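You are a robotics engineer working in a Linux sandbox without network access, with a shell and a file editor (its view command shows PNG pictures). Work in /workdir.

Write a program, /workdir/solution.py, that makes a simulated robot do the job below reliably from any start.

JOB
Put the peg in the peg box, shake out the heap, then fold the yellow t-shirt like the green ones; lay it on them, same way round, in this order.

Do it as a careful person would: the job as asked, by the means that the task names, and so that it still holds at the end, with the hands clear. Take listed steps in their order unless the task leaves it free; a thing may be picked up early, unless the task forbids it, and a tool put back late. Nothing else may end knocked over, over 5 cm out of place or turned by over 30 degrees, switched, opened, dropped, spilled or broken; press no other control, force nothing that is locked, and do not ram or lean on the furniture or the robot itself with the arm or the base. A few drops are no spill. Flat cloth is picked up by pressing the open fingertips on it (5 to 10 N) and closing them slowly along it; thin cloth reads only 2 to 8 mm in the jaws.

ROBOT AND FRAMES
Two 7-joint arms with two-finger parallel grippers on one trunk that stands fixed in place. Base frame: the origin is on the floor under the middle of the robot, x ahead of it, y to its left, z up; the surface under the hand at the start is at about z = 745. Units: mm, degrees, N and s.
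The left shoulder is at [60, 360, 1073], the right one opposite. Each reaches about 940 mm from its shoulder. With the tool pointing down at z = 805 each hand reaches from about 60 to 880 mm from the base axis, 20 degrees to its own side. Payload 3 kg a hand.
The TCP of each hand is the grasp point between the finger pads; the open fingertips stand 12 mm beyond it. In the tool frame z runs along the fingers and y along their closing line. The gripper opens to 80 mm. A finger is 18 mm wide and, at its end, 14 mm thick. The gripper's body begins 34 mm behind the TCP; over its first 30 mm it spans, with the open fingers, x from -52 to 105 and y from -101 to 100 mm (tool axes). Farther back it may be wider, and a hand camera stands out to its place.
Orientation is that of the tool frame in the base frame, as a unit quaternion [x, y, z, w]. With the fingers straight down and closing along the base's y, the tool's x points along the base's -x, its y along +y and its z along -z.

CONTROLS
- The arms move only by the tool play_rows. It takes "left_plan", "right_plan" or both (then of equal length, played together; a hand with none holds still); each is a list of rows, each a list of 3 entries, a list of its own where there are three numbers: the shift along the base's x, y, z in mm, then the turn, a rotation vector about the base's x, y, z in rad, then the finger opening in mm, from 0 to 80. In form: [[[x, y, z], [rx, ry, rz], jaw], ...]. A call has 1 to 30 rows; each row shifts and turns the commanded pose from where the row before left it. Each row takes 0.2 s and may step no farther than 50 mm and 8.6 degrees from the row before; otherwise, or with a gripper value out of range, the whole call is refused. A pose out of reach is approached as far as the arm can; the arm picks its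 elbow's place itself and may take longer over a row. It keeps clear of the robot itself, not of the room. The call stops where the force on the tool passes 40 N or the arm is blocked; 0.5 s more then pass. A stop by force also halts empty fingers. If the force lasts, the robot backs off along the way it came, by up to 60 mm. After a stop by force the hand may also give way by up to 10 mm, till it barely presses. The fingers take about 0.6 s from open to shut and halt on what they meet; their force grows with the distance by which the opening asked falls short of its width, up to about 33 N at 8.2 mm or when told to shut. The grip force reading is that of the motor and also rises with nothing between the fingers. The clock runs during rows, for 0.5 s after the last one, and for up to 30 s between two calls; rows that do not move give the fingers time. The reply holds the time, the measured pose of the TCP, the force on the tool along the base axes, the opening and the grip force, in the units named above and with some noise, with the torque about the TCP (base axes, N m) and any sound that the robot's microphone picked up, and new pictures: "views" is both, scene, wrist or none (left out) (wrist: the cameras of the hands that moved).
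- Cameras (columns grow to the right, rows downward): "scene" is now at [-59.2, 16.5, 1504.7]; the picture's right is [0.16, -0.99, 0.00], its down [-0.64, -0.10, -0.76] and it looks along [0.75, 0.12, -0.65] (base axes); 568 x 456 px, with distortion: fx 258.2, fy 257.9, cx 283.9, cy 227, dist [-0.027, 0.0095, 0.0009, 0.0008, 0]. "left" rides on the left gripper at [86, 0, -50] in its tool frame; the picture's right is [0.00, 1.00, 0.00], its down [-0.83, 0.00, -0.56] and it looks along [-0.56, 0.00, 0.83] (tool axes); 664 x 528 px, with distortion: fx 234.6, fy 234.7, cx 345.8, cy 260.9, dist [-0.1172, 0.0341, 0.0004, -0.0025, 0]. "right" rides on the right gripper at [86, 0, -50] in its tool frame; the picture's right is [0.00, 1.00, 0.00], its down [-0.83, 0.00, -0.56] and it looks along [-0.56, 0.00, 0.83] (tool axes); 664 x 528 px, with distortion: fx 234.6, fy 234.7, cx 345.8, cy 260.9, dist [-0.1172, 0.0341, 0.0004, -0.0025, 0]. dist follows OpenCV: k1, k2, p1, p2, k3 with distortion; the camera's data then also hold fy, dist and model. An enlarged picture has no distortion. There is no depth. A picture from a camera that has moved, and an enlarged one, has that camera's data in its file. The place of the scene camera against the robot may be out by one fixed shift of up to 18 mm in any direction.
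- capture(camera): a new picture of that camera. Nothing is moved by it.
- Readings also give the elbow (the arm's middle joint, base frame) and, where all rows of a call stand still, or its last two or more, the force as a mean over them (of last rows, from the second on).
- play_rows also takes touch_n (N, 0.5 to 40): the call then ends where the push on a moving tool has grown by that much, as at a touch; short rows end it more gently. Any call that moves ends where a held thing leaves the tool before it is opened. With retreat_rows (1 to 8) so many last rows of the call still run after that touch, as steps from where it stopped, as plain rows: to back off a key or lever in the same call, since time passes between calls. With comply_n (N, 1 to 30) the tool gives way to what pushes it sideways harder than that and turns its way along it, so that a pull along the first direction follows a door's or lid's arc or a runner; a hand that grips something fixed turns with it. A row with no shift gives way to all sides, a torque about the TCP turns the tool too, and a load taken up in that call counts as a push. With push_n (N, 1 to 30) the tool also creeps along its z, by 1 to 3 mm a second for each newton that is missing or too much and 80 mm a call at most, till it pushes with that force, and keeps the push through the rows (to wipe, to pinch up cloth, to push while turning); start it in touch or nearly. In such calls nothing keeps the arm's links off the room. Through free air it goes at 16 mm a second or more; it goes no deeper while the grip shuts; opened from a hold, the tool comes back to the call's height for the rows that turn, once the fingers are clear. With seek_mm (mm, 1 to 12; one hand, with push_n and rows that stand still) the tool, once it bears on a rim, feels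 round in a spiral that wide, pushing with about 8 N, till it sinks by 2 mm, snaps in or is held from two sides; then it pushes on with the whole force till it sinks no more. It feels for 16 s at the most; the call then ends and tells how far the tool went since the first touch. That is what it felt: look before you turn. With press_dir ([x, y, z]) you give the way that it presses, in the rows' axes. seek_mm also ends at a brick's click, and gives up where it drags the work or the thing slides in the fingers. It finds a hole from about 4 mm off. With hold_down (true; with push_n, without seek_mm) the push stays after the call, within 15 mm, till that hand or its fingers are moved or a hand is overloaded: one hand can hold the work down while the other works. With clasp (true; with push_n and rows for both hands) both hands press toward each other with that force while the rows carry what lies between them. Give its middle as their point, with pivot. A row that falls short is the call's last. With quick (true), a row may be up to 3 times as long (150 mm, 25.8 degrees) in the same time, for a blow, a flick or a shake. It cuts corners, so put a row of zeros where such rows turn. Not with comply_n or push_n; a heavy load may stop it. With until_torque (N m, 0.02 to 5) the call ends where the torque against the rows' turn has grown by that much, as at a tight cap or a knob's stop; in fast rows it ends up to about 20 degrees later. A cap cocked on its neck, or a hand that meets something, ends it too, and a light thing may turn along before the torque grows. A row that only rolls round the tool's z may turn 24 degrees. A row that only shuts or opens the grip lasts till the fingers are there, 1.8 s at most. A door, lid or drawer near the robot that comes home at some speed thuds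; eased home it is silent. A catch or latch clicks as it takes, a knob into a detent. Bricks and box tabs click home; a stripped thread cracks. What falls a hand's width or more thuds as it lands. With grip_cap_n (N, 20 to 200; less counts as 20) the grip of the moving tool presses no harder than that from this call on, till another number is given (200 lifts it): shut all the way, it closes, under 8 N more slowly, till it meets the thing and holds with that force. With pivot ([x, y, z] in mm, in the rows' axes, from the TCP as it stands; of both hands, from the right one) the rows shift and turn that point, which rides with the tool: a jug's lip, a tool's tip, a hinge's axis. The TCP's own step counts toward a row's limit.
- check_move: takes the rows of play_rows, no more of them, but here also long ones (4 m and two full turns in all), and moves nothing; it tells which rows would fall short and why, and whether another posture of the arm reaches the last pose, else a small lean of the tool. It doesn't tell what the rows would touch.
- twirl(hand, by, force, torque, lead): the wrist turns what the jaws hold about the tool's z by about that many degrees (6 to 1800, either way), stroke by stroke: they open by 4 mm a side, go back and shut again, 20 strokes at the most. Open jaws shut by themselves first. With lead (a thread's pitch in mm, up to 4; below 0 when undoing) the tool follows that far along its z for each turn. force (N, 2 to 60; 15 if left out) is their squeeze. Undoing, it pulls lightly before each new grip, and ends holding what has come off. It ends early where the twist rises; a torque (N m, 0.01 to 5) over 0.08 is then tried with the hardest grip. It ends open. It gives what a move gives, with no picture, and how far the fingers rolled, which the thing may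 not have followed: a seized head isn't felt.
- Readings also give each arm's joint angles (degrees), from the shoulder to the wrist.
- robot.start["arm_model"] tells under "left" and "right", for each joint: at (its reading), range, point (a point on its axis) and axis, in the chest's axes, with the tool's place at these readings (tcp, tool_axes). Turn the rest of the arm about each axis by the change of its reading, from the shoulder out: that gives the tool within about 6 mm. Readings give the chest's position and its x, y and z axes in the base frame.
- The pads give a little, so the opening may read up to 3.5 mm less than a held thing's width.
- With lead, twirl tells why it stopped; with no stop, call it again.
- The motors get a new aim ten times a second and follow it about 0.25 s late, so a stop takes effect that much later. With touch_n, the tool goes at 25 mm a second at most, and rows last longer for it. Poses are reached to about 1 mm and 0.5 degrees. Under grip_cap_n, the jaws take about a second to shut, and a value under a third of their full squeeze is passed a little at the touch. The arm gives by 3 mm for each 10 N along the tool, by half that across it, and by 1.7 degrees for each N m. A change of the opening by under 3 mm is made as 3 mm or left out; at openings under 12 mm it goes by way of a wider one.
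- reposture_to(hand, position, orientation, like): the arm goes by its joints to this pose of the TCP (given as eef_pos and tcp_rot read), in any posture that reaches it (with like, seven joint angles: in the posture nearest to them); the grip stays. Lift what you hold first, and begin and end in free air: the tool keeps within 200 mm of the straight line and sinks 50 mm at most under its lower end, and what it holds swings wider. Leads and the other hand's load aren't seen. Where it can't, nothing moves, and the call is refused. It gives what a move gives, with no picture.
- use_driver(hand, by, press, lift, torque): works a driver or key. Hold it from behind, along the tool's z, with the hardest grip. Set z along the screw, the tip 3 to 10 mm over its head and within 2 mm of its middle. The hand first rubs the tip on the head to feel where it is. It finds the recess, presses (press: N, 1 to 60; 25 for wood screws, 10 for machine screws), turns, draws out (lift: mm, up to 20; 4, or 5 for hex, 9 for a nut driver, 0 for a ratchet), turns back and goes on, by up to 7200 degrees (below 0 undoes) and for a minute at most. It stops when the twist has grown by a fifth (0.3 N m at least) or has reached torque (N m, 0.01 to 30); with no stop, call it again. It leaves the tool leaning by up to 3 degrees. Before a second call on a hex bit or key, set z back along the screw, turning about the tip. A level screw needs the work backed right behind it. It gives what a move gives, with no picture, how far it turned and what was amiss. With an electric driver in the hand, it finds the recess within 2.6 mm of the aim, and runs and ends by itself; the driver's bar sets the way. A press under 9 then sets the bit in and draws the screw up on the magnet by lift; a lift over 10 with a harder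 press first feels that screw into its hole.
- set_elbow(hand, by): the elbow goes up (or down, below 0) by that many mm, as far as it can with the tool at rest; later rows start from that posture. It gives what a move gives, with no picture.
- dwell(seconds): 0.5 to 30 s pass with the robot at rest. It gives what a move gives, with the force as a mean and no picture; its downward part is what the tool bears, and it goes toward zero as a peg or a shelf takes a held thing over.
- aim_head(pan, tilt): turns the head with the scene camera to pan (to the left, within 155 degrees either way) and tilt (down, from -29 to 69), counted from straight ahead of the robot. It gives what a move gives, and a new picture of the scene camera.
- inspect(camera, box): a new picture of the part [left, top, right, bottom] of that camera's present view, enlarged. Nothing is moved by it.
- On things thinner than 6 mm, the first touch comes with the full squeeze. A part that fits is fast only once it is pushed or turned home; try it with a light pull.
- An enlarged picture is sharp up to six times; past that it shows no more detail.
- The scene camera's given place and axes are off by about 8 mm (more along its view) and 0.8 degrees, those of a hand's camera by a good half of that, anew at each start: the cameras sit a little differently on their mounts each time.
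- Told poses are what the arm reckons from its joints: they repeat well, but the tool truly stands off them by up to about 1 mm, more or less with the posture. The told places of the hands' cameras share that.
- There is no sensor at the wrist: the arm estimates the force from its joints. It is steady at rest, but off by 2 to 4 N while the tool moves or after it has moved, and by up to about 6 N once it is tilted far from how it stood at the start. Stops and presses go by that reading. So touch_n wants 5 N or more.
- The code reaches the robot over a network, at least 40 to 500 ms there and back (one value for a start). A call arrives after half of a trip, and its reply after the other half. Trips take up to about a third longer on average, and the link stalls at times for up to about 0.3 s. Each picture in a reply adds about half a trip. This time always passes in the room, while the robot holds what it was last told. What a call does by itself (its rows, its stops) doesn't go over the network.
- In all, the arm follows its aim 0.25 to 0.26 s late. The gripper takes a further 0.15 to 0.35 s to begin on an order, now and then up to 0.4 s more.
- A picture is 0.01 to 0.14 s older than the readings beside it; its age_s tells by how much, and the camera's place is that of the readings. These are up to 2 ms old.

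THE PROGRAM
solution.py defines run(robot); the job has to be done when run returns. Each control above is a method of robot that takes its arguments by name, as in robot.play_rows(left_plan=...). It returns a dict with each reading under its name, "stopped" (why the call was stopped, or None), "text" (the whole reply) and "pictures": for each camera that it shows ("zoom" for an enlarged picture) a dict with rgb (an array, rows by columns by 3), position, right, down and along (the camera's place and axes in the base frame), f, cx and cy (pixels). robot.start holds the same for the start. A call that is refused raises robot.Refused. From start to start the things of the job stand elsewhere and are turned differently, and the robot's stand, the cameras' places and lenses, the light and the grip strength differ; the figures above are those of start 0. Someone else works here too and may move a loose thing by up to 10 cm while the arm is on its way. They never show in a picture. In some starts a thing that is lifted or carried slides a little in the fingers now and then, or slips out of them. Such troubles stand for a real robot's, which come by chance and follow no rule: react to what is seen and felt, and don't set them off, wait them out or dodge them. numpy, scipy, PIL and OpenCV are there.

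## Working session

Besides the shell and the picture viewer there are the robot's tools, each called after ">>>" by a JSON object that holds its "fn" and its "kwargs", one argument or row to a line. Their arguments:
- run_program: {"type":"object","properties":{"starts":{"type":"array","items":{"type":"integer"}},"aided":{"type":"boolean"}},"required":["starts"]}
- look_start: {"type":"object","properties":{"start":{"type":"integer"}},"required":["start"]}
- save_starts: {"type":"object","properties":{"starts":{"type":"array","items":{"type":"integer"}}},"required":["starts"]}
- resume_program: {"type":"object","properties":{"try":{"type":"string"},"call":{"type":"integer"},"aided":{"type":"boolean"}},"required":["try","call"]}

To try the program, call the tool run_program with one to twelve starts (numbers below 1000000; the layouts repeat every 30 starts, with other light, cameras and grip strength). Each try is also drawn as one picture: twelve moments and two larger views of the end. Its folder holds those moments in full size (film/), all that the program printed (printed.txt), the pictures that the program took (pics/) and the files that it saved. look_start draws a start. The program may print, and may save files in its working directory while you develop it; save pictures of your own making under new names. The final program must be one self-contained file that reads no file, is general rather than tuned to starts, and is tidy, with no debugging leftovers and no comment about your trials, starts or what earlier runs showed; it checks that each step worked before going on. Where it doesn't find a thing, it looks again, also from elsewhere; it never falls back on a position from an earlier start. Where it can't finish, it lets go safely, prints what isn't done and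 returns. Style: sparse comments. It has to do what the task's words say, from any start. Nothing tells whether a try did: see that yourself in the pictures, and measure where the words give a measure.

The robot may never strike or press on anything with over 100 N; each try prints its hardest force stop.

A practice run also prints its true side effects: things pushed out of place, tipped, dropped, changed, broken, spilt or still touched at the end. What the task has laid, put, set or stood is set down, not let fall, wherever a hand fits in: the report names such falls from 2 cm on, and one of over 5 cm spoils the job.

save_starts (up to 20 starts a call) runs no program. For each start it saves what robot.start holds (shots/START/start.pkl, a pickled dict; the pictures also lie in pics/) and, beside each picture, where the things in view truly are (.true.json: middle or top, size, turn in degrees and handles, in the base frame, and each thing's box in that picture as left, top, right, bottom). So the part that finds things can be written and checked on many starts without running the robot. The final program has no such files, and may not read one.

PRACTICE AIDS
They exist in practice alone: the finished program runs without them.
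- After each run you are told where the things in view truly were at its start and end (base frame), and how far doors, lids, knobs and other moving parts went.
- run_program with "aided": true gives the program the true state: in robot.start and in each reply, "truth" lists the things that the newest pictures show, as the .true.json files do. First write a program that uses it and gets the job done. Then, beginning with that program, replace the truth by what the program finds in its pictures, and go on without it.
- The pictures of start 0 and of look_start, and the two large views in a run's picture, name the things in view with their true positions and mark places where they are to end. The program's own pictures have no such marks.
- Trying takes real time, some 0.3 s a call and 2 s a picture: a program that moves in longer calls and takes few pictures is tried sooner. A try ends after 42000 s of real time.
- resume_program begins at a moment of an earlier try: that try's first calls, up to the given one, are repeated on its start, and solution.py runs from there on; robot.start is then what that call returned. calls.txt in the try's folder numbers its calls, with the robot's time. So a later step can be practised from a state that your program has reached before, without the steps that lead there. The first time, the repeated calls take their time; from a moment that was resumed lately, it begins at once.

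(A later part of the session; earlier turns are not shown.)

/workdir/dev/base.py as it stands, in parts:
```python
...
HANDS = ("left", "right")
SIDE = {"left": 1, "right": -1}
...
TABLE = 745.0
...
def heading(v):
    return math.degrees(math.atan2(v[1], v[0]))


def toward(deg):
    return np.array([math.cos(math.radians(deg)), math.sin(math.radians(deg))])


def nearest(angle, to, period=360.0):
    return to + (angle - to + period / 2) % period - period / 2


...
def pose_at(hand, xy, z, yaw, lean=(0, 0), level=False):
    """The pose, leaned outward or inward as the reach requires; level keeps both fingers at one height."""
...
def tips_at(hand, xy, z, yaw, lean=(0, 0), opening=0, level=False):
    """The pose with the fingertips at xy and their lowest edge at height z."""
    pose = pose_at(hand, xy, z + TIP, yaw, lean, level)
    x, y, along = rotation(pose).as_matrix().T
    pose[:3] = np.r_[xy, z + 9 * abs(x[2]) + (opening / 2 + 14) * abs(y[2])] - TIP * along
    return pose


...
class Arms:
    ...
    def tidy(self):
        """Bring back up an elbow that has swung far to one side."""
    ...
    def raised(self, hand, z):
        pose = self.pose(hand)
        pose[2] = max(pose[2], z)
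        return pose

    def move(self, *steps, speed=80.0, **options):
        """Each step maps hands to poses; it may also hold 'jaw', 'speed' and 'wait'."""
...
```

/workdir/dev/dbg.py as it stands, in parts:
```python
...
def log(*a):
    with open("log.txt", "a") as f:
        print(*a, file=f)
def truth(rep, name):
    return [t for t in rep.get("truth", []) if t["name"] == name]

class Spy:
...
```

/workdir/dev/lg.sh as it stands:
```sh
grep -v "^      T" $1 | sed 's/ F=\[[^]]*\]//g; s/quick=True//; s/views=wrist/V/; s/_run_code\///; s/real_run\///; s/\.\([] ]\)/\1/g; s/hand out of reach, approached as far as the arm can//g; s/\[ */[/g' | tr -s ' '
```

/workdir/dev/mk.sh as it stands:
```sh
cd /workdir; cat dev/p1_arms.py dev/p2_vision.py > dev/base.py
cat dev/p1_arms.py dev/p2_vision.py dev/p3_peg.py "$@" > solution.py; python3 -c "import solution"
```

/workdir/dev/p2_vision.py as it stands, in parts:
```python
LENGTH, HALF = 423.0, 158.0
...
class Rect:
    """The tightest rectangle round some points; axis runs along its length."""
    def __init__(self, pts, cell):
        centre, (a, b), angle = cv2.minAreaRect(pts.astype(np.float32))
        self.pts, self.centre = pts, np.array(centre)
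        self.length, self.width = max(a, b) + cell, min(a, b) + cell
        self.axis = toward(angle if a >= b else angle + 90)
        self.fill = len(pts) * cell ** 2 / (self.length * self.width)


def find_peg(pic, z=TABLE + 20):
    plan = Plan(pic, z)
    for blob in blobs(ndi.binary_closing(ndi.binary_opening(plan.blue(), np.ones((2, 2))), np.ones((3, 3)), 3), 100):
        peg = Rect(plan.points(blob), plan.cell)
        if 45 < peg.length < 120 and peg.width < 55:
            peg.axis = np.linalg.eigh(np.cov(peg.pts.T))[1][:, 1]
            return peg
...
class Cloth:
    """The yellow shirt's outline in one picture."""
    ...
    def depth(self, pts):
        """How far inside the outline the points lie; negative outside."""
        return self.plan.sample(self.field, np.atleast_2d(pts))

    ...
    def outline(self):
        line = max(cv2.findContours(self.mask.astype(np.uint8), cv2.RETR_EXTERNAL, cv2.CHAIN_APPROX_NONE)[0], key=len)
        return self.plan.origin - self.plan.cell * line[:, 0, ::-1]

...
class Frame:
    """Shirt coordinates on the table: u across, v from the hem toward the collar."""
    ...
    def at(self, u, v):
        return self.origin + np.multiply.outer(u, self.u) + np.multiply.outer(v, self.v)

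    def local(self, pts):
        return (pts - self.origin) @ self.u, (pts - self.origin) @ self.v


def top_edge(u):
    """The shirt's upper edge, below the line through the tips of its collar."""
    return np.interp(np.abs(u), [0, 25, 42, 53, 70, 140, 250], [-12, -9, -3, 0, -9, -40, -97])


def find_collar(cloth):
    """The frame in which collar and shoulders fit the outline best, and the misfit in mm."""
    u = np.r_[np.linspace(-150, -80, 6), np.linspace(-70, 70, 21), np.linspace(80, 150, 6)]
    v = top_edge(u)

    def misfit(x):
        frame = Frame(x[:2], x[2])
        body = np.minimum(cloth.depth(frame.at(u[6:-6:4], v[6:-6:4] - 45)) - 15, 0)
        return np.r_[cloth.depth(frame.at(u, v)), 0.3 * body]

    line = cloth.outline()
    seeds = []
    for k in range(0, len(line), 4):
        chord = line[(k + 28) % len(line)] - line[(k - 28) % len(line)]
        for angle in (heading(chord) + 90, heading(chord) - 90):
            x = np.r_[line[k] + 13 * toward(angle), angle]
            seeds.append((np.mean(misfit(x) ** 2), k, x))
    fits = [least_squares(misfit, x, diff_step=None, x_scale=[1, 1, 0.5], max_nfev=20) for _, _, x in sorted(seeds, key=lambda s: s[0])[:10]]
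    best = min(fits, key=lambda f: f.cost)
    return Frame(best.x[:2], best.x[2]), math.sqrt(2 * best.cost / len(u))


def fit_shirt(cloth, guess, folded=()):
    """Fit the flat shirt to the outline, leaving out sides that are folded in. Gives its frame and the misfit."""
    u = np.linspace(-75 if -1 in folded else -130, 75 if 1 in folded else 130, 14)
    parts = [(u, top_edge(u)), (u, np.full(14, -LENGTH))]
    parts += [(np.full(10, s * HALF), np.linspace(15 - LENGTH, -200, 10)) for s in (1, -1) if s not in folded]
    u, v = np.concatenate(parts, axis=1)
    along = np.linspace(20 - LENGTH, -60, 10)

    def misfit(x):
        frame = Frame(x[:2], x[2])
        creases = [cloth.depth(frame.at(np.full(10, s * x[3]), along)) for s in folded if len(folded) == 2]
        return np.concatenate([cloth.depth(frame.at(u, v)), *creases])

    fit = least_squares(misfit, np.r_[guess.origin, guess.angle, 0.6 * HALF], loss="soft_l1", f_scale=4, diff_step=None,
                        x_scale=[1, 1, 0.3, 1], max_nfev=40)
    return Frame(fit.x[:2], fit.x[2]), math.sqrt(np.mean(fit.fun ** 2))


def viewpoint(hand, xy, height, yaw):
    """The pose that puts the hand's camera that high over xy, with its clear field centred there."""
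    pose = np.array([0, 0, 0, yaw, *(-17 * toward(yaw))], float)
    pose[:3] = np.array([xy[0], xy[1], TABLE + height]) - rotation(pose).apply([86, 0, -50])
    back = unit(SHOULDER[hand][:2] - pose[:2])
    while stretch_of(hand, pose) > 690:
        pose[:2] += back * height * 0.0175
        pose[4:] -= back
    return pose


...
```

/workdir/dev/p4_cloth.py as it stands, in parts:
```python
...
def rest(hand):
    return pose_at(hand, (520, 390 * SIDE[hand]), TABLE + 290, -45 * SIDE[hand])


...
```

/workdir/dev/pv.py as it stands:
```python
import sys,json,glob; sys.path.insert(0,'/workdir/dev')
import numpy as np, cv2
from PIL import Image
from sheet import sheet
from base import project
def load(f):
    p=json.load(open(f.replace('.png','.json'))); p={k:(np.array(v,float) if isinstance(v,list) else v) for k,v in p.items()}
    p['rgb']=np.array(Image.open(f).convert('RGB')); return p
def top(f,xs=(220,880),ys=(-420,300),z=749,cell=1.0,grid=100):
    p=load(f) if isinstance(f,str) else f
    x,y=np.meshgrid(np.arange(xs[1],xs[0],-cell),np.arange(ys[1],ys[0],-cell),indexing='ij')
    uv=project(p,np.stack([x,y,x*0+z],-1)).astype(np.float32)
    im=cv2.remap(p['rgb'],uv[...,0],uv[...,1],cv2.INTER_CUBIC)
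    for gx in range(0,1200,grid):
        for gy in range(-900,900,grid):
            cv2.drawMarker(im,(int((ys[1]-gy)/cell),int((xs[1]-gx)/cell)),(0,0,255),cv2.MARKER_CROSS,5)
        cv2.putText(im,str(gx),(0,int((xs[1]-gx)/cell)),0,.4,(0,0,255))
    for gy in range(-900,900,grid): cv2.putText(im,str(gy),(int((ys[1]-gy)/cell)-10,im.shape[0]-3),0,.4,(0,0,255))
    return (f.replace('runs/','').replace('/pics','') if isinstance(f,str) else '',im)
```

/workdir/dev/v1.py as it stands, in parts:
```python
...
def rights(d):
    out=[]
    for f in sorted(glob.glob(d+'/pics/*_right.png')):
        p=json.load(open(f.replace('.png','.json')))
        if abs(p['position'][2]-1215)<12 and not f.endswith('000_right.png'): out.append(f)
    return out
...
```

View /workdir/out/a.png

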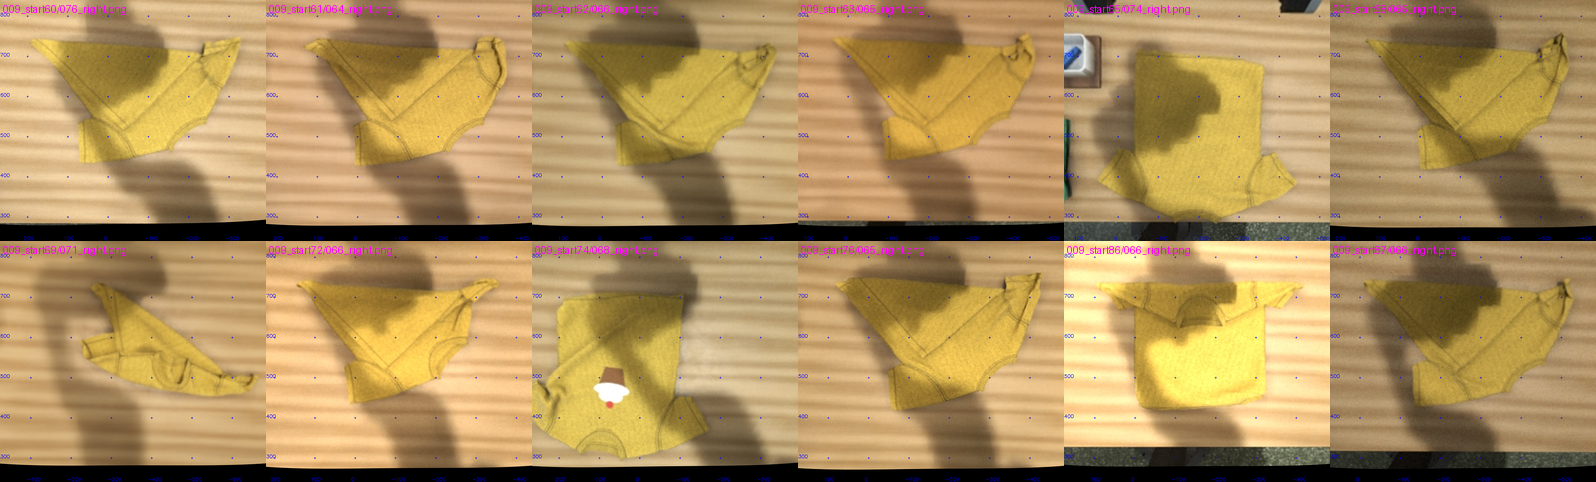

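```bash
cd /workdir; sed -n '/^def view_cloth/,/^def pinch/p;/^def tip_spot/,/^def lay_flat/p' runs/009_start60/solution.py | cut -c1-200; cat dev/mock.py | cut -c1-220; sh dev/lg.sh runs/012_start116/log.txt | grep "fold_length\|stack" | grep -v capture | cut -c1-170
```

```text
def view_cloth(arms, about, z=TABLE + 4, height=470):
    """Look down on the shirt with both hands empty."""
    for shift in ((0, 0), (80, -120), (-60, 120)):
        first = [{h: arms.raised(h, TABLE + 110) for h in HANDS}]
        also = {"left": rest("left"), "jaw": dict.fromkeys(HANDS, 80)}
        about = np.add(about, shift)
        cloth = Cloth(arms.look("right", about, height, first=first, also=also), about, z)
        arrived = arms.arrived
        if not arrived:
            arms.move({h: shifted(arms.pose(h), (0, 80 * SIDE[h]), 30) for h in HANDS})
        arms.tidy()
        if arrived and cloth.area > 8000:
            return cloth
    raise Stuck("the yellow t-shirt can't be seen")


def pinch_pose(hand, xy, z, yaw, lean, opening):
"""Smoke test: static pictures, ideal arms."""
import sys, pickle, json, importlib.util, numpy as np, copy
from scipy.spatial.transform import Rotation as Rot
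class Refused(Exception): pass
class Mock:
    Refused=Refused
    def __init__(s,k,M):
        s.M=M; s.start=pickle.load(open(f'/workdir/shots/{k}/start.pkl','rb')); T={}
        for c in ['scene','left','right']:
            for t in json.load(open(f'/workdir/shots/{k}/pics/000_{c}.true.json'))['things']: T.setdefault(t['name'],t)
        s.start['truth']=list(T.values()); s.s=dict(s.start); s.s['pictures']=dict(s.s['pictures'],zoom=s.s['pictures']['scene']); s.s['text']=''
    def play_rows(s,quick=False,views=None,**kw):
        for h in('left','right'):
            P=kw.get(h+'_plan')
            if P is None: continue
            assert 1<=len(P)<=30; json.dumps(P)
            p=np.array(s.s[h+'_eef_pos']); q=Rot.from_quat(s.s[h+'_tcp_rot'])
            for d,w,j in P:
                assert np.linalg.norm(d)<=(150 if quick else 50) and np.degrees(np.linalg.norm(w))<=(25.8 if quick else 8.6) and 0<=j<=80,(d,w,j)
                assert not(quick and 'push_n' in kw)
                p=p+d; q=Rot.from_rotvec(w)*q
                z=q.apply([0,0,1]); e=p-207*z-s.M.SHOULDER[h]; st=np.linalg.norm(e-88*s.M.unit(e-(e@z)*z))
                if not 215<st<712: s.M.log('   REACH',h,p,round(st))
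            s.s[h+'_eef_pos']=p.round(1).tolist(); s.s[h+'_tcp_rot']=q.as_quat().tolist(); s.s[h+'_opening']=max(j,4); n=len(P)
        s.s['pictures']=dict(s.s['pictures'])
        for h in('left','right'):
            q=Rot.from_quat(s.s[h+'_tcp_rot'])
            s.s['pictures'][h]=dict(s.s['pictures'][h],position=s.s[h+'_eef_pos']+q.apply([86,0,-50]),right=q.apply([0,1,0]),down=q.apply([-.828,0,-.561]),along=q.apply([-.561,0,.828]))
        s.s['t']=round(s.s['t']+n*.2+.8,1)
        return dict(s.s)
    def capture(s,**k): return dict(s.s)
    inspect=aim_head=reposture_to=capture
if __name__=='__main__':
    spec=importlib.util.spec_from_file_location('sol','/workdir/solution.py'); M=importlib.util.module_from_spec(spec); spec.loader.exec_module(M)
    for k in sys.argv[1:]:
        m=Mock(int(k),M); M.run(m); print('END',k,m.s['t'])
TUNE {'shoulder': 155, 'hem': 20, 'pitch': 10, 'push': 10, 'flip': False, 'stack_open': 50, 'crease': False}
#49 +2589 t=146.1 [fold/fold_length/pinch] rows=10 | l [371 18 769] o=40.0 q=[34, 24, 10, 141, -16, 15, -27] | r [378 -123 769] o=39.6 q=[30, 18, 3, 154, -11, 7, -47]
#50 +2643 t=148.2 [fold/fold_length/pinch] push_n=9 rows=5 | l [372 18 761] o=0.0 q=[35, 25, 8, 141, -17, 13, -26] | r [379 -123 761] o=2.6 q=[31, 20, 2, 153, -11, 5, -46
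#51 +2702 t=151.5 [fold/fold_length/put_down/let_go] rows=4 | l [370 20 834] o=40.0 q=[28, 13, 17, 144, -9, 23, -32] | r [377 -124 836] o=40.4 q=[24, 4, 11, 157, -3, 17, 
#53 +2727 t=157.9 [fold/fold_length/pinch] rows=10 | l [367 18 769] o=40.0 q=[33, 24, 11, 142, -19, 14, -22] | r [379 -124 768] o=40.0 q=[26, 18, 6, 154, -14, 7, -47]
#54 +2859 t=164.4 [fold/fold_length/pinch] push_n=9 rows=5 | l [368 18 761] o=3.2 q=[33, 25, 10, 141, -20, 13, -22] | r [380 -123 762] o=4.2 q=[27, 20, 5, 153, -15, 6, -4
#55 +2967 t=169.8 [fold/fold_length] rows=16 | l [739 22 775] o=2.2 q=[0, 78, 51, 53, -50, 72, -47] | r [742 -123 778] o=4.0 q=[11, 62, 9, 63, -2, 67, -72]
#57 +3026 t=172.2 [fold/fold_length/let_go] rows=4 | l [767 22 852] o=40.2 q=[-2, 73, 55, 55, -51, 71, -48] | r [770 -122 855] o=39.8 q=[11, 61, 10, 52, -2, 77, -72]
#61 +3121 t=185.8 [stack/pinch] rows=9 | l [752 30 778] o=50.0 q=[11, 69, 20, 54, -5, 62, -64] | r [760 -132 777] o=49.8 q=[16, 62, 0, 62, 6, 64, -79]
#62 +3243 t=189.0 [stack/pinch] push_n=10 rows=5 | l [751 27 764] o=8.6 q=[12, 71, 20, 52, -5, 62, -64] | r [760 -132 765] o=5.0 q=[16, 64, 0, 61, 6, 63, -79]
#65 +3341 t=193.1 [stack] rows=11 | l [619 21 1036] o=6.2 q=[-4, 25, 42, 96, -18, 65, -43] | r [627 -140 1037] o=4.8 q=[22, 12, -1, 107, 0, 60, -72]
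#66 +3347 t=None [_run_module_as_main/stack/note] inspect camera=scene box=[150, 60, 510, 400]
#68 +3528 t=199.3 [stack] rows=21 | l [577 409 815] o=6.2 q=[-62, 52, 61, 115, -51, 69, -64] | r [567 247 816] o=4.8 q=[41, 64, 10, 56, 6, 57, -44]
#70 +3583 t=201.8 [stack/let_go] rows=4 | l [605 407 892] o=50.4 q=[-62, 48, 67, 109, -45, 77, -67] | r [595 246 893] o=50.4 q=[39, 58, 10, 56, 6, 59, -45]
```

```bash
cd /workdir; grep -n "^def " runs/009_start60/solution.py | tail -16 | tr '\n' ' '; sed -n '/^def trail/,/^def lay_flat/p' runs/009_start60/solution.py | cut -c1-200
```

```text
615:def pinch_tip(arms, hand, cloth, score): 620:def trail(arms, start, end, height): 627:def open_heap(arms, area, cloth): 643:def spread(arms, area): 666:def lay_flat(arms, area, collar): 684:def sleeve_tip(cloth, frame, side): 689:def shake_out(arms, area, heap): 728:def fold_side(arms, cloth, frame, side, half, pull=0.0): 759:def fold_length(arms, area, cloth, frame, half): 782:def fold(arms, area, cloth, frame, width): 811:def view_pile(arms, about): 821:def stack(arms, area, cloth, pile): 857:def log(*a): 860:def truth(rep, name): 886:def note(arms, what, *values): 902:def run(robot): def trail(arms, start, end, height):
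    """Shake what the right hand holds, then trail it over the table so that its lowest tip lies last."""
    top = {"right": pose_at("right", start, TABLE + height, 80)}
    arms.move(lifted(arms, ["right"], 150), top, *shake(top), {"right": pose_at("right", end, TABLE + 45, 80), "speed": 65})
    return arms.holds("right")


def open_heap(arms, area, cloth):
    """Take the heap by its top and shake it out. Gives where it was let go."""
    top = cloth.pts[np.argmax(cloth.depth(cloth.pts) - np.linalg.norm(cloth.pts - cloth.pts.mean(0), axis=1))]
    for z in (70, 45):
        over = {"right": pose_at("right", top, TABLE + 155, 45), "jaw": {"right": 50}}
        arms.move(over, {"right": pose_at("right", top, TABLE + z, 45), "speed": 40}, {"jaw": {"right": 0}})
        if arms.holds("right"):
            break
    else:
        pinch(arms, {"right": (top, 45, (0, 0))})
    end = np.array([610, area.mid + 210])
    held = arms.holds("right") and trail(arms, (630, area.mid - 190), end, 470)
    put_down(arms)
    return end if held else None


def spread(arms, area):
    """The right hand holds a tip. Take the farthest one with the left, shake, and lay the cloth down between them."""
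    start, end = np.array([660, area.mid + 250]), np.array([470, area.mid - 260])
    if not trail(arms, start, end, 545):
        return False
    about = start + 0.3 * (end - start)
    for _ in range(3):
        pic = arms.look("left", about + (0, 50), 380, -90, [{"left": arms.raised("left", TABLE + 110)}], {"jaw": {"left": 80}})
        cloth = Cloth(pic, about)
        if cloth.area > 5000 and pinch_tip(arms, "left", cloth, np.linalg.norm(cloth.pts - end, axis=1) * (cloth.pts[:, 1] > end[1])):
            break
    else:
        return False
    frame, gap = Frame((0, area.mid), 0), span(arms)
    x = max(420, area.near + 70)
    high = abreast(frame, x, TABLE + 385, gap)
    arms.move(lifted(arms, HANDS, 90), high, *shake(high, 3), abreast(frame, x, TABLE + 305, gap),
              {**abreast(frame, x + 310, TABLE + 20, gap), "speed": 60})
    held = all(arms.holds(h) for h in HANDS)
    let_go(arms, dict.fromkeys(HANDS, (1, 0)))
    return held


def lay_flat(arms, area, collar):
```

```bash
cd /workdir; cp dev/p4_cloth.py dev/p4_old.py; cat > dev/k1.py <<'E'

def run(robot):
    R = Spy(robot); A = Arms(R)
    def report(tag, ok):
        L = A.last
        txt = [l for l in L["text"].split("\n") if "out of reach" in l or l.startswith("stopped")]
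        log("NOTE", tag, ok, [[int(v) for v in L[h + "_joint angles"]] for h in HANDS], [t[45:150] for t in txt])
    def home():
        A.move({h: A.raised(h, TABLE + 150) for h in HANDS})
        A.move({"left": rest("left"), "right": pose_at("right", (600, -330), TABLE + 300, 0)}); A.tidy()
    y = truth(robot.start, "yellow t-shirt")[0]["centre"]
    part = 0 if abs(y[0] - 673) < 3 else 1
    log("NOTE part", part, y)
    if part == 0:
        for c, x0 in ((0, 310), (-70, 350), (-160, 275)):
            for yaw, lean in ((0, 0), (-60, 12)):
                home()
                l = np.array([x0 + 105, c - 238]); r = np.array([x0 + 393, c - 152])
                P = lambda z: {"left": tips_at("left", l, TABLE + z, yaw, lean * toward(yaw)), "right": tips_at("right", r, TABLE + z, 0)}
                A.move({"right": P(80)["right"], "left": pose_at("left", (l[0], c + 60), TABLE + 100, yaw)})
                ok = A.move(P(50), P(10)); report(f"swap c={c} x0={x0} yaw={yaw}", ok)
                ok = A.move({"left": tips_at("left", l + (0, 50), TABLE + 95, yaw, lean * toward(yaw)), "right": tips_at("right", r + (0, 15), TABLE + 35, 0)}); report("   arc", ok)
    else:
        for c in (-110,):
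            for rl, rr in ((0, 0), (0, -10), (6, -10), (10, -14)):
                home()
                P = lambda x, z, p: {h: tips_at(h, (x, c + 70 * SIDE[h]), TABLE + z, -90 * SIDE[h], (p, -(rl if h == "left" else rr))) for h in HANDS}
                ok = A.move(P(370, 70, 5), P(370, 10, 5)); report(f"abreast c={c} roll={rl},{rr}", ok)
                ok = A.move(P(310, 20, 5), speed=45); report("   pull", ok)
                ok = A.move(P(380, 120, 0), P(500, 160, 0), P(620, 120, -6), P(690, 40, -12), speed=45); report("   fold", ok)
E
sh dev/mk.sh dev/p4_cloth.py dev/dbg.py dev/k1.py
```

```text
(no output)
```

>>> {"fn": "run_program", "kwargs": {
  "starts": [9,20],
  "aided": true
}}

```text
start 9: the program ran to its end; ended at 75 s after 31 calls; force stops 0; side effects: none; picture: runs/013_start9/film.png
truly, at the start (base frame, mm): peg middle [650.0, 216.0, 763.0], turned 91.0 degrees; peg pot top [635.0, 67.0, 759.0], turned -90.0 degrees; yellow t-shirt middle [673.0, -548.0, 777.0], its own corners (two of the hem, then the upper outer ends) [[595.0, -563.0, 746.0], [666.0, -546.0, 746.0], [735.0, -640.0, 746.0], [608.0, -479.0, 746.0]], the middle of its top edge [759.0, -560.0, 750.0], 21% lying open; folded green t-shirt middle [407.0, 143.0, 776.0], turned -92.0 degrees; folded green t-shirt middle [417.0, 144.0, 755.0], turned -95.0 degrees; peg box middle [635.0, 67.0, 777.0], turned -90.0 degrees; small board middle [635.0, 115.0, 750.0], turned -90.0 degrees
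truly, at the end (base frame, mm): peg middle [650.0, 216.0, 763.0], turned 91.0 degrees; peg pot top [635.0, 67.0, 759.0], turned -90.0 degrees; yellow t-shirt middle [673.0, -548.0, 777.0], its own corners (two of the hem, then the upper outer ends) [[595.0, -563.0, 746.0], [666.0, -546.0, 746.0], [735.0, -640.0, 746.0], [608.0, -479.0, 746.0]], the middle of its top edge [759.0, -560.0, 750.0], 21% lying open; peg box middle [635.0, 67.0, 777.0], turned -90.0 degrees; small board middle [635.0, 115.0, 750.0], turned -90.0 degrees

start 20: the program ran to its end; ended at 57 s after 21 calls; force stops 0; side effects: none; picture: runs/013_start20/film.png
truly, at the start (base frame, mm): peg middle [641.0, 203.0, 763.0], turned 26.0 degrees; peg pot top [644.0, 68.0, 759.0], turned -93.0 degrees; yellow t-shirt middle [771.0, -561.0, 777.0], its own corners (two of the hem, then the upper outer ends) [[692.0, -558.0, 746.0], [765.0, -557.0, 746.0], [811.0, -664.0, 746.0], [724.0, -479.0, 746.0]], the middle of its top edge [852.0, -591.0, 750.0], 21% lying open; folded green t-shirt middle [405.0, 186.0, 776.0], turned -85.0 degrees; folded green t-shirt middle [417.0, 193.0, 755.0], turned -88.0 degrees; peg box middle [644.0, 68.0, 777.0], turned -93.0 degrees; small board middle [647.0, 116.0, 750.0], turned -93.0 degrees
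truly, at the end (base frame, mm): peg middle [641.0, 203.0, 763.0], turned 26.0 degrees; peg pot top [644.0, 68.0, 759.0], turned -93.0 degrees; yellow t-shirt middle [771.0, -561.0, 777.0], its own corners (two of the hem, then the upper outer ends) [[692.0, -558.0, 746.0], [765.0, -557.0, 746.0], [811.0, -664.0, 746.0], [724.0, -479.0, 746.0]], the middle of its top edge [852.0, -591.0, 750.0], 21% lying open; peg box middle [644.0, 68.0, 777.0], turned -93.0 degrees; small board middle [647.0, 116.0, 750.0], turned -93.0 degrees; folded green t-shirt middle [405.0, 186.0, 776.0], turned -85.0 degrees; folded green t-shirt middle [417.0, 193.0, 755.0], turned -88.0 degrees; red-checked towel middle [770.0, 336.0, 771.0], its own corners [[755.0, 316.0, 746.0], [873.0, 299.0, 752.0], [746.0, 293.0, 794.0], [638.0, 304.0, 754.0]], 16% lying open
```

```bash
cd /workdir; grep -h NOTE runs/013_start*/log.txt | cut -c6-260
```

```text
part 1 [771.0, -561.0, 777.0]
abreast c=-110 roll=0,0 True [[50, 27, 0, 135, -17, 14, -22], [32, 17, -11, 159, -47, -1, -20]] []
   pull True [[56, 22, 0, 142, -19, 12, -15], [40, 11, -15, 166, -50, -1, -14]] []
   fold True [[2, 80, 62, 54, -56, 79, -41], [10, 46, 6, 89, -1, 56, -74]] []
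abreast c=-110 roll=0,-10 False [[29, 21, 20, 136, -29, 22, -14], [-7, 24, 43, 161, 49, -13, -107]] ['the arm can: row 8 (row 8: the arm would meet the other arm; short by 49.0 mm and 0.0 degrees)']
   pull False [[29, 21, 20, 137, -30, 21, -13], [2, 18, 37, 163, 53, -7, -105]] ['the arm can: row 1 (row 1: the arm would meet the other arm; short by 30.0 mm and 0.0 degrees)']
   fold True [[19, 64, 20, 57, -13, 68, -53], [4, 45, 9, 91, 6, 53, -82]] []
abreast c=-110 roll=6,-10 False [[26, 20, 21, 139, -27, 15, -16], [5, 6, 32, 163, 55, 1, -106]] ['the arm can: row 8 (row 8: the arm would meet the other arm; short by 37.0 mm and 0.0 degrees)', 'cked (arm near the other arm); the commanded pose is now th
   pull True [[40, 23, 10, 143, -39, 6, -1], [16, 11, 27, 167, 46, 0, -93]] []
   fold True [[14, 64, 25, 60, -13, 65, -55], [5, 44, 8, 92, 7, 53, -83]] []
abreast c=-110 roll=10,-14 True [[36, 28, 9, 139, -30, 2, -14], [41, 17, -2, 151, 105, 8, -155]] []
   pull True [[46, 23, 4, 146, -31, 0, -8], [44, 11, 1, 163, 73, 7, -117]] []
   fold True [[11, 64, 28, 64, -12, 62, -57], [21, 45, -11, 91, 30, 56, -97]] []
part 0 [673.0, -548.0, 777.0]
swap c=0 x0=310 yaw=0 True [[57, 50, 2, 89, -3, 40, 61], [9, 47, 9, 95, -11, 38, 24]] []
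   arc True [[60, 34, -4, 103, 4, 42, 54], [10, 45, 10, 94, -11, 40, 25]] []
swap c=0 x0=310 yaw=-60 True [[46, 47, 12, 99, -21, 22, 13], [6, 48, 13, 94, -15, 38, 27]] []
   arc True [[39, 32, 17, 113, -18, 24, 9], [6, 46, 13, 94, -15, 41, 27]] []
swap c=-70 x0=350 yaw=0 True [[51, 68, 14, 56, -16, 57, 65], [1, 51, 11, 88, -13, 41, 19]] []
   arc False [[47, 54, 15, 73, -15, 54, 65], [2, 48, 11, 88, -12, 43, 19]] ['the arm can: row 2 (row 2: the arm would meet the other arm; short by 31.0 mm and 0.0 degrees)']
swap c=-70 x0=350 yaw=-60 True [[58, 59, 0, 75, -1, 33, 0], [5, 50, 6, 88, -7, 41, 15]] []
   arc True [[56, 42, 1, 93, -1, 33, -2], [6, 48, 6, 88, -7, 43, 16]] []
swap c=-160 x0=275 yaw=0 True [[65, 69, 3, 55, -4, 41, 69], [0, 39, 4, 111, -5, 29, 7]] []
   arc True [[63, 58, 4, 60, -3, 61, 67], [1, 35, 4, 112, -4, 31, 9]] []
swap c=-160 x0=275 yaw=-60 True [[65, 69, 3, 56, -7, 40, 11], [0, 38, 3, 111, -4, 29, 7]] []
   arc True [[62, 49, 4, 78, -6, 39, 9], [1, 35, 4, 112, -4, 32, 8]] []
```

```bash
cd /workdir; python3 - <<'E'
import re
s=open('dev/p2_vision.py').read()
a=s.index('def find_collar'); b=s.index('def fit_shirt')
s=s[:a]+'''def find_end(cloth, u, v):
    """The frame in which an end of the shirt, given by points on its edge, fits the outline best, and the misfit in mm."""
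    def misfit(x):
        frame = Frame(x[:2], x[2])
        body = np.minimum(cloth.depth(frame.at(np.linspace(-70, 70, 6), np.full(6, -53))) - 15, 0)
        return np.r_[cloth.depth(frame.at(u, v)), 0.3 * body]

    line = cloth.outline()
    seeds = []
    for k in range(0, len(line), 4):
        chord = line[(k + 28) % len(line)] - line[(k - 28) % len(line)]
        for angle in (heading(chord) + 90, heading(chord) - 90):
            seeds.append(np.r_[line[k] - v[len(v) // 2] * toward(angle), angle])
    seeds.sort(key=lambda x: np.mean(misfit(x) ** 2))
    best = min((least_squares(misfit, x, x_scale=[1, 1, 0.5], max_nfev=20) for x in seeds[:10]), key=lambda fit: fit.cost)
    return Frame(best.x[:2], best.x[2]), math.sqrt(2 * best.cost / len(u))


def find_collar(cloth):
    u = np.r_[np.linspace(-150, -80, 6), np.linspace(-70, 70, 21), np.linspace(80, 150, 6)]
    return find_end(cloth, u, top_edge(u))


def find_hem(cloth):
    side = np.linspace(-150, -25, 6)
    return find_end(cloth, np.r_[[-HALF] * 6, np.linspace(-135, 135, 15), [HALF] * 6], np.r_[side, np.zeros(15), side])


'''+s[b:]
s=s.replace('''        self.fill = len(pts) * cell ** 2 / (self.length * self.width)
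''','''        self.fill = len(pts) * cell ** 2 / (self.length * self.width)

    def frame(self):
        return Frame(self.centre, heading(self.axis))

    def covers(self, pts, margin):
        u, v = self.frame().local(pts)
        return (np.abs(u) < self.width / 2 + margin) & (np.abs(v) < self.length / 2 + margin)
''')
s=s.replace('''f_scale=4, diff_step=None,
                        x_scale''','''f_scale=4,
                        x_scale''')
a=s.index('def viewpoint')
s=s[:a]+'''class Packet:
    """The folded shirt, collar away from the robot; its frame lies in its middle."""

    def __init__(self, cloth):
        rect = Rect(cloth.pts, cloth.plan.cell)
        guess = Frame(rect.centre, nearest(heading(rect.axis), 0, 90))
        across, along = np.linspace(-70, 70, 8), np.linspace(15, 160, 8)

        def misfit(x):
            u, v = np.r_[across, [-x[3]] * 8, [x[3]] * 8], np.r_[np.zeros(8), along, along]
            return cloth.depth(Frame(x[:2], x[2]).at(u, v))

        x = least_squares(misfit, np.r_[guess.at(0, -110), guess.angle, 92], loss="soft_l1", f_scale=3, max_nfev=40).x
        crease = Frame(x[:2], x[2])
        u, v = crease.local(cloth.pts)
        self.cloth, self.width, self.length = cloth, 2 * x[3], v.max()
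        self.frame = Frame(crease.at(0, self.length / 2), crease.angle)
        self.stray = max(np.abs(u).max() - x[3], -v.min())


'''+s[a:]
open('dev/p2_vision.py','w').write(s)
E
sh dev/mk.sh dev/p4_cloth.py dev/dbg.py dev/e5.py
cat > /tmp/a.py <<'E'
import sys,glob; sys.path.insert(0,'/workdir/dev')
from pv import *; from base import *; from v1 import rights
from multiprocessing import Pool
def f(d):
    o=d[5:]+' '
    for k,fn in enumerate(rights(d)):
        p=load(fn); c=Cloth(p,p['position'][:2])
        if c.area<8000: continue
        o+=f"| {k}: {c.area/1000:.0f}k c{find_collar(c)[1]:.1f} h{find_hem(c)[1]:.1f} "
    return o
with Pool(8) as P: print('\n'.join(P.map(f,sorted(glob.glob('runs/012_*')+glob.glob('runs/009_*')))))
for fn,z in (('runs/012_start116/pics/080_right.png',755),('runs/012_start116/pics/096_left.png',799),('runs/012_start93/pics/076_right.png',755)):
    p=load(fn); k=Packet(Cloth(p,p['position'][:2],z)); print(k.frame.origin,k.frame.angle,k.width,k.length,k.stray,k.cloth.printed)
E
python3 /tmp/a.py; nproc
```

```text
009_start60 | 0: 35k c8.8 h30.1 | 1: 94k c4.1 h6.9 | 2: 94k c2.2 h18.2 | 3: 141k c1.6 h1.5 | 4: 98k c1.2 h18.8 
009_start61 | 0: 29k c7.1 h23.2 | 1: 104k c1.2 h12.6 | 2: 140k c1.1 h4.5 | 3: 101k c1.0 h12.6 
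009_start62 | 0: 33k c7.2 h25.7 | 1: 81k c1.3 h18.1 | 2: 135k c3.3 h3.8 | 3: 101k c0.9 h12.5 
009_start63 | 0: 29k c8.3 h26.9 | 1: 100k c0.9 h12.3 | 2: 141k c1.0 h1.6 | 3: 96k c1.0 h19.4 
009_start65 | 0: 27k c6.8 h26.5 | 1: 102k c1.2 h11.9 | 2: 139k c1.1 h4.1 | 3: 102k c1.0 h12.6 | 4: 139k c1.9 h2.0 
009_start68 | 0: 34k c6.5 h26.2 | 1: 99k c1.4 h19.6 | 2: 147k c0.9 h3.2 | 3: 101k c1.7 h12.5 
009_start69 | 0: 31k c5.9 h27.5 | 1: 98k c2.2 h12.5 | 2: 137k c1.3 h4.1 | 3: 53k c5.6 h14.3 
009_start72 | 0: 30k c7.3 h26.3 | 1: 102k c6.5 h4.2 | 2: 108k c7.0 h3.8 | 3: 84k c3.6 h13.3 
009_start74 | 0: 31k c6.7 h24.7 | 1: 103k c1.2 h11.1 | 2: 146k c1.6 h1.7 | 3: 133k c2.3 h5.0 
009_start76 | 0: 32k c6.6 h28.9 | 1: 103k c1.0 h12.0 | 2: 141k c1.3 h4.6 | 3: 105k c1.2 h13.7 
009_start86 | 0: 32k c7.4 h24.9 | 1: 107k c6.8 h5.1 | 2: 111k c8.2 h4.4 | 3: 106k c7.9 h2.9 
009_start87 | 0: 32k c7.4 h26.2 | 1: 111k c1.1 h12.2 | 2: 143k c1.7 h4.5 | 3: 103k c1.1 h12.5 
012_start102 | 0: 42k c5.8 h20.3 | 1: 60k c2.7 h14.2 | 2: 90k c2.5 h15.5 | 3: 147k c1.1 h1.2 | 4: 115k c5.6 h9.2 | 5: 84k c8.6 h29.4 | 6: 47k c10.1 h27.8 | 7: 48k c9.6 h26.5 | 8: 47k c9.7 h26.4 
012_start104 | 0: 30k c7.3 h28.4 | 1: 58k c4.7 h11.4 | 2: 81k c7.7 h13.2 | 3: 102k c7.8 h2.7 | 4: 56k c3.9 h13.4 | 5: 106k c9.4 h1.2 
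012_start106 | 0: 33k c5.7 h25.8 | 1: 59k c5.9 h13.6 | 2: 108k c9.4 h2.2 | 3: 87k c5.2 h13.3 | 4: 64k c3.3 h16.1 | 5: 88k c2.5 h14.2 
012_start116 | 0: 30k c6.7 h23.2 | 1: 55k c5.3 h14.4 | 2: 99k c2.1 h18.2 | 3: 149k c1.3 h2.8 | 4: 119k c5.5 h9.3 | 5: 86k c8.6 h30.8 | 6: 84k c8.3 h30.0 | 7: 42k c12.4 h32.2 
012_start117 | 0: 35k c5.4 h23.9 | 1: 49k c6.1 h13.0 | 2: 105k c8.6 h1.6 | 3: 86k c2.1 h14.4 | 4: 125k c4.0 h4.0 | 5: 59k c5.1 h13.4 | 6: 100k c8.2 h1.3 
012_start90 | 0: 38k c7.0 h25.9 | 1: 74k c1.7 h15.7 | 2: 108k c6.5 h4.4 | 3: 74k c8.1 h14.8 | 4: 59k c4.6 h14.3 | 5: 61k c7.4 h13.5 
012_start91 | 0: 29k c7.0 h25.9 | 1: 63k c3.1 h15.9 | 2: 109k c8.6 h2.8 | 3: 82k c4.6 h12.1 | 4: 82k c4.4 h12.1 | 5: 102k c7.6 h1.9 
012_start92 | 0: 30k c7.1 h24.2 | 1: 71k c6.6 h14.3 | 2: 99k c1.4 h19.4 | 3: 154k c1.3 h4.8 | 4: 154k c1.4 h4.5 | 5: 154k c1.4 h4.2 | 6: 154k c1.5 h4.7 
012_start93 | 0: 30k c7.3 h26.8 | 1: 57k c5.0 h14.7 | 2: 95k c1.6 h17.9 | 3: 140k c1.6 h1.2 | 4: 116k c5.5 h8.6 | 5: 85k c7.1 h30.2 | 6: 43k c13.4 h29.5 
012_start95 | 0: 31k c7.0 h26.4 | 1: 61k c7.4 h12.8 | 2: 106k c7.4 h2.9 | 3: 106k c7.7 h3.0 | 4: 58k c7.8 h13.2 | 5: 93k c1.6 h17.8 
012_start98 | 0: 32k c6.9 h24.3 | 1: 57k c4.2 h13.5 | 2: 56k c4.2 h13.9 | 3: 56k c4.2 h13.8 | 4: 56k c4.2 h13.9 | 5: 56k c4.2 h13.9 | 6: 56k c4.3 h13.8 | 7: 56k c4.1 h13.6 
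012_start99 | 0: 29k c6.7 h25.6 | 1: 56k c5.0 h13.6 | 2: 96k c1.9 h18.5 | 3: 142k c2.0 h1.1 | 4: 115k c5.9 h9.3 | 5: 115k c5.8 h9.2 | 6: 115k c5.8 h9.3 | 7: 115k c5.8 h9.3 
[674.55753363 -51.4516359 ] 2.27515397484254 202.37862127898418 223.0486290621958 9.344652904302762 True
[504.11302177 344.77781227] -3.3571756666677177 202.0297943339208 211.0676047195647 4.891083409679993 True
[603.012014   -64.13491409] 0.3966938515519445 210.72325890103963 209.63138038021245 6.162214247954083 True
2
```

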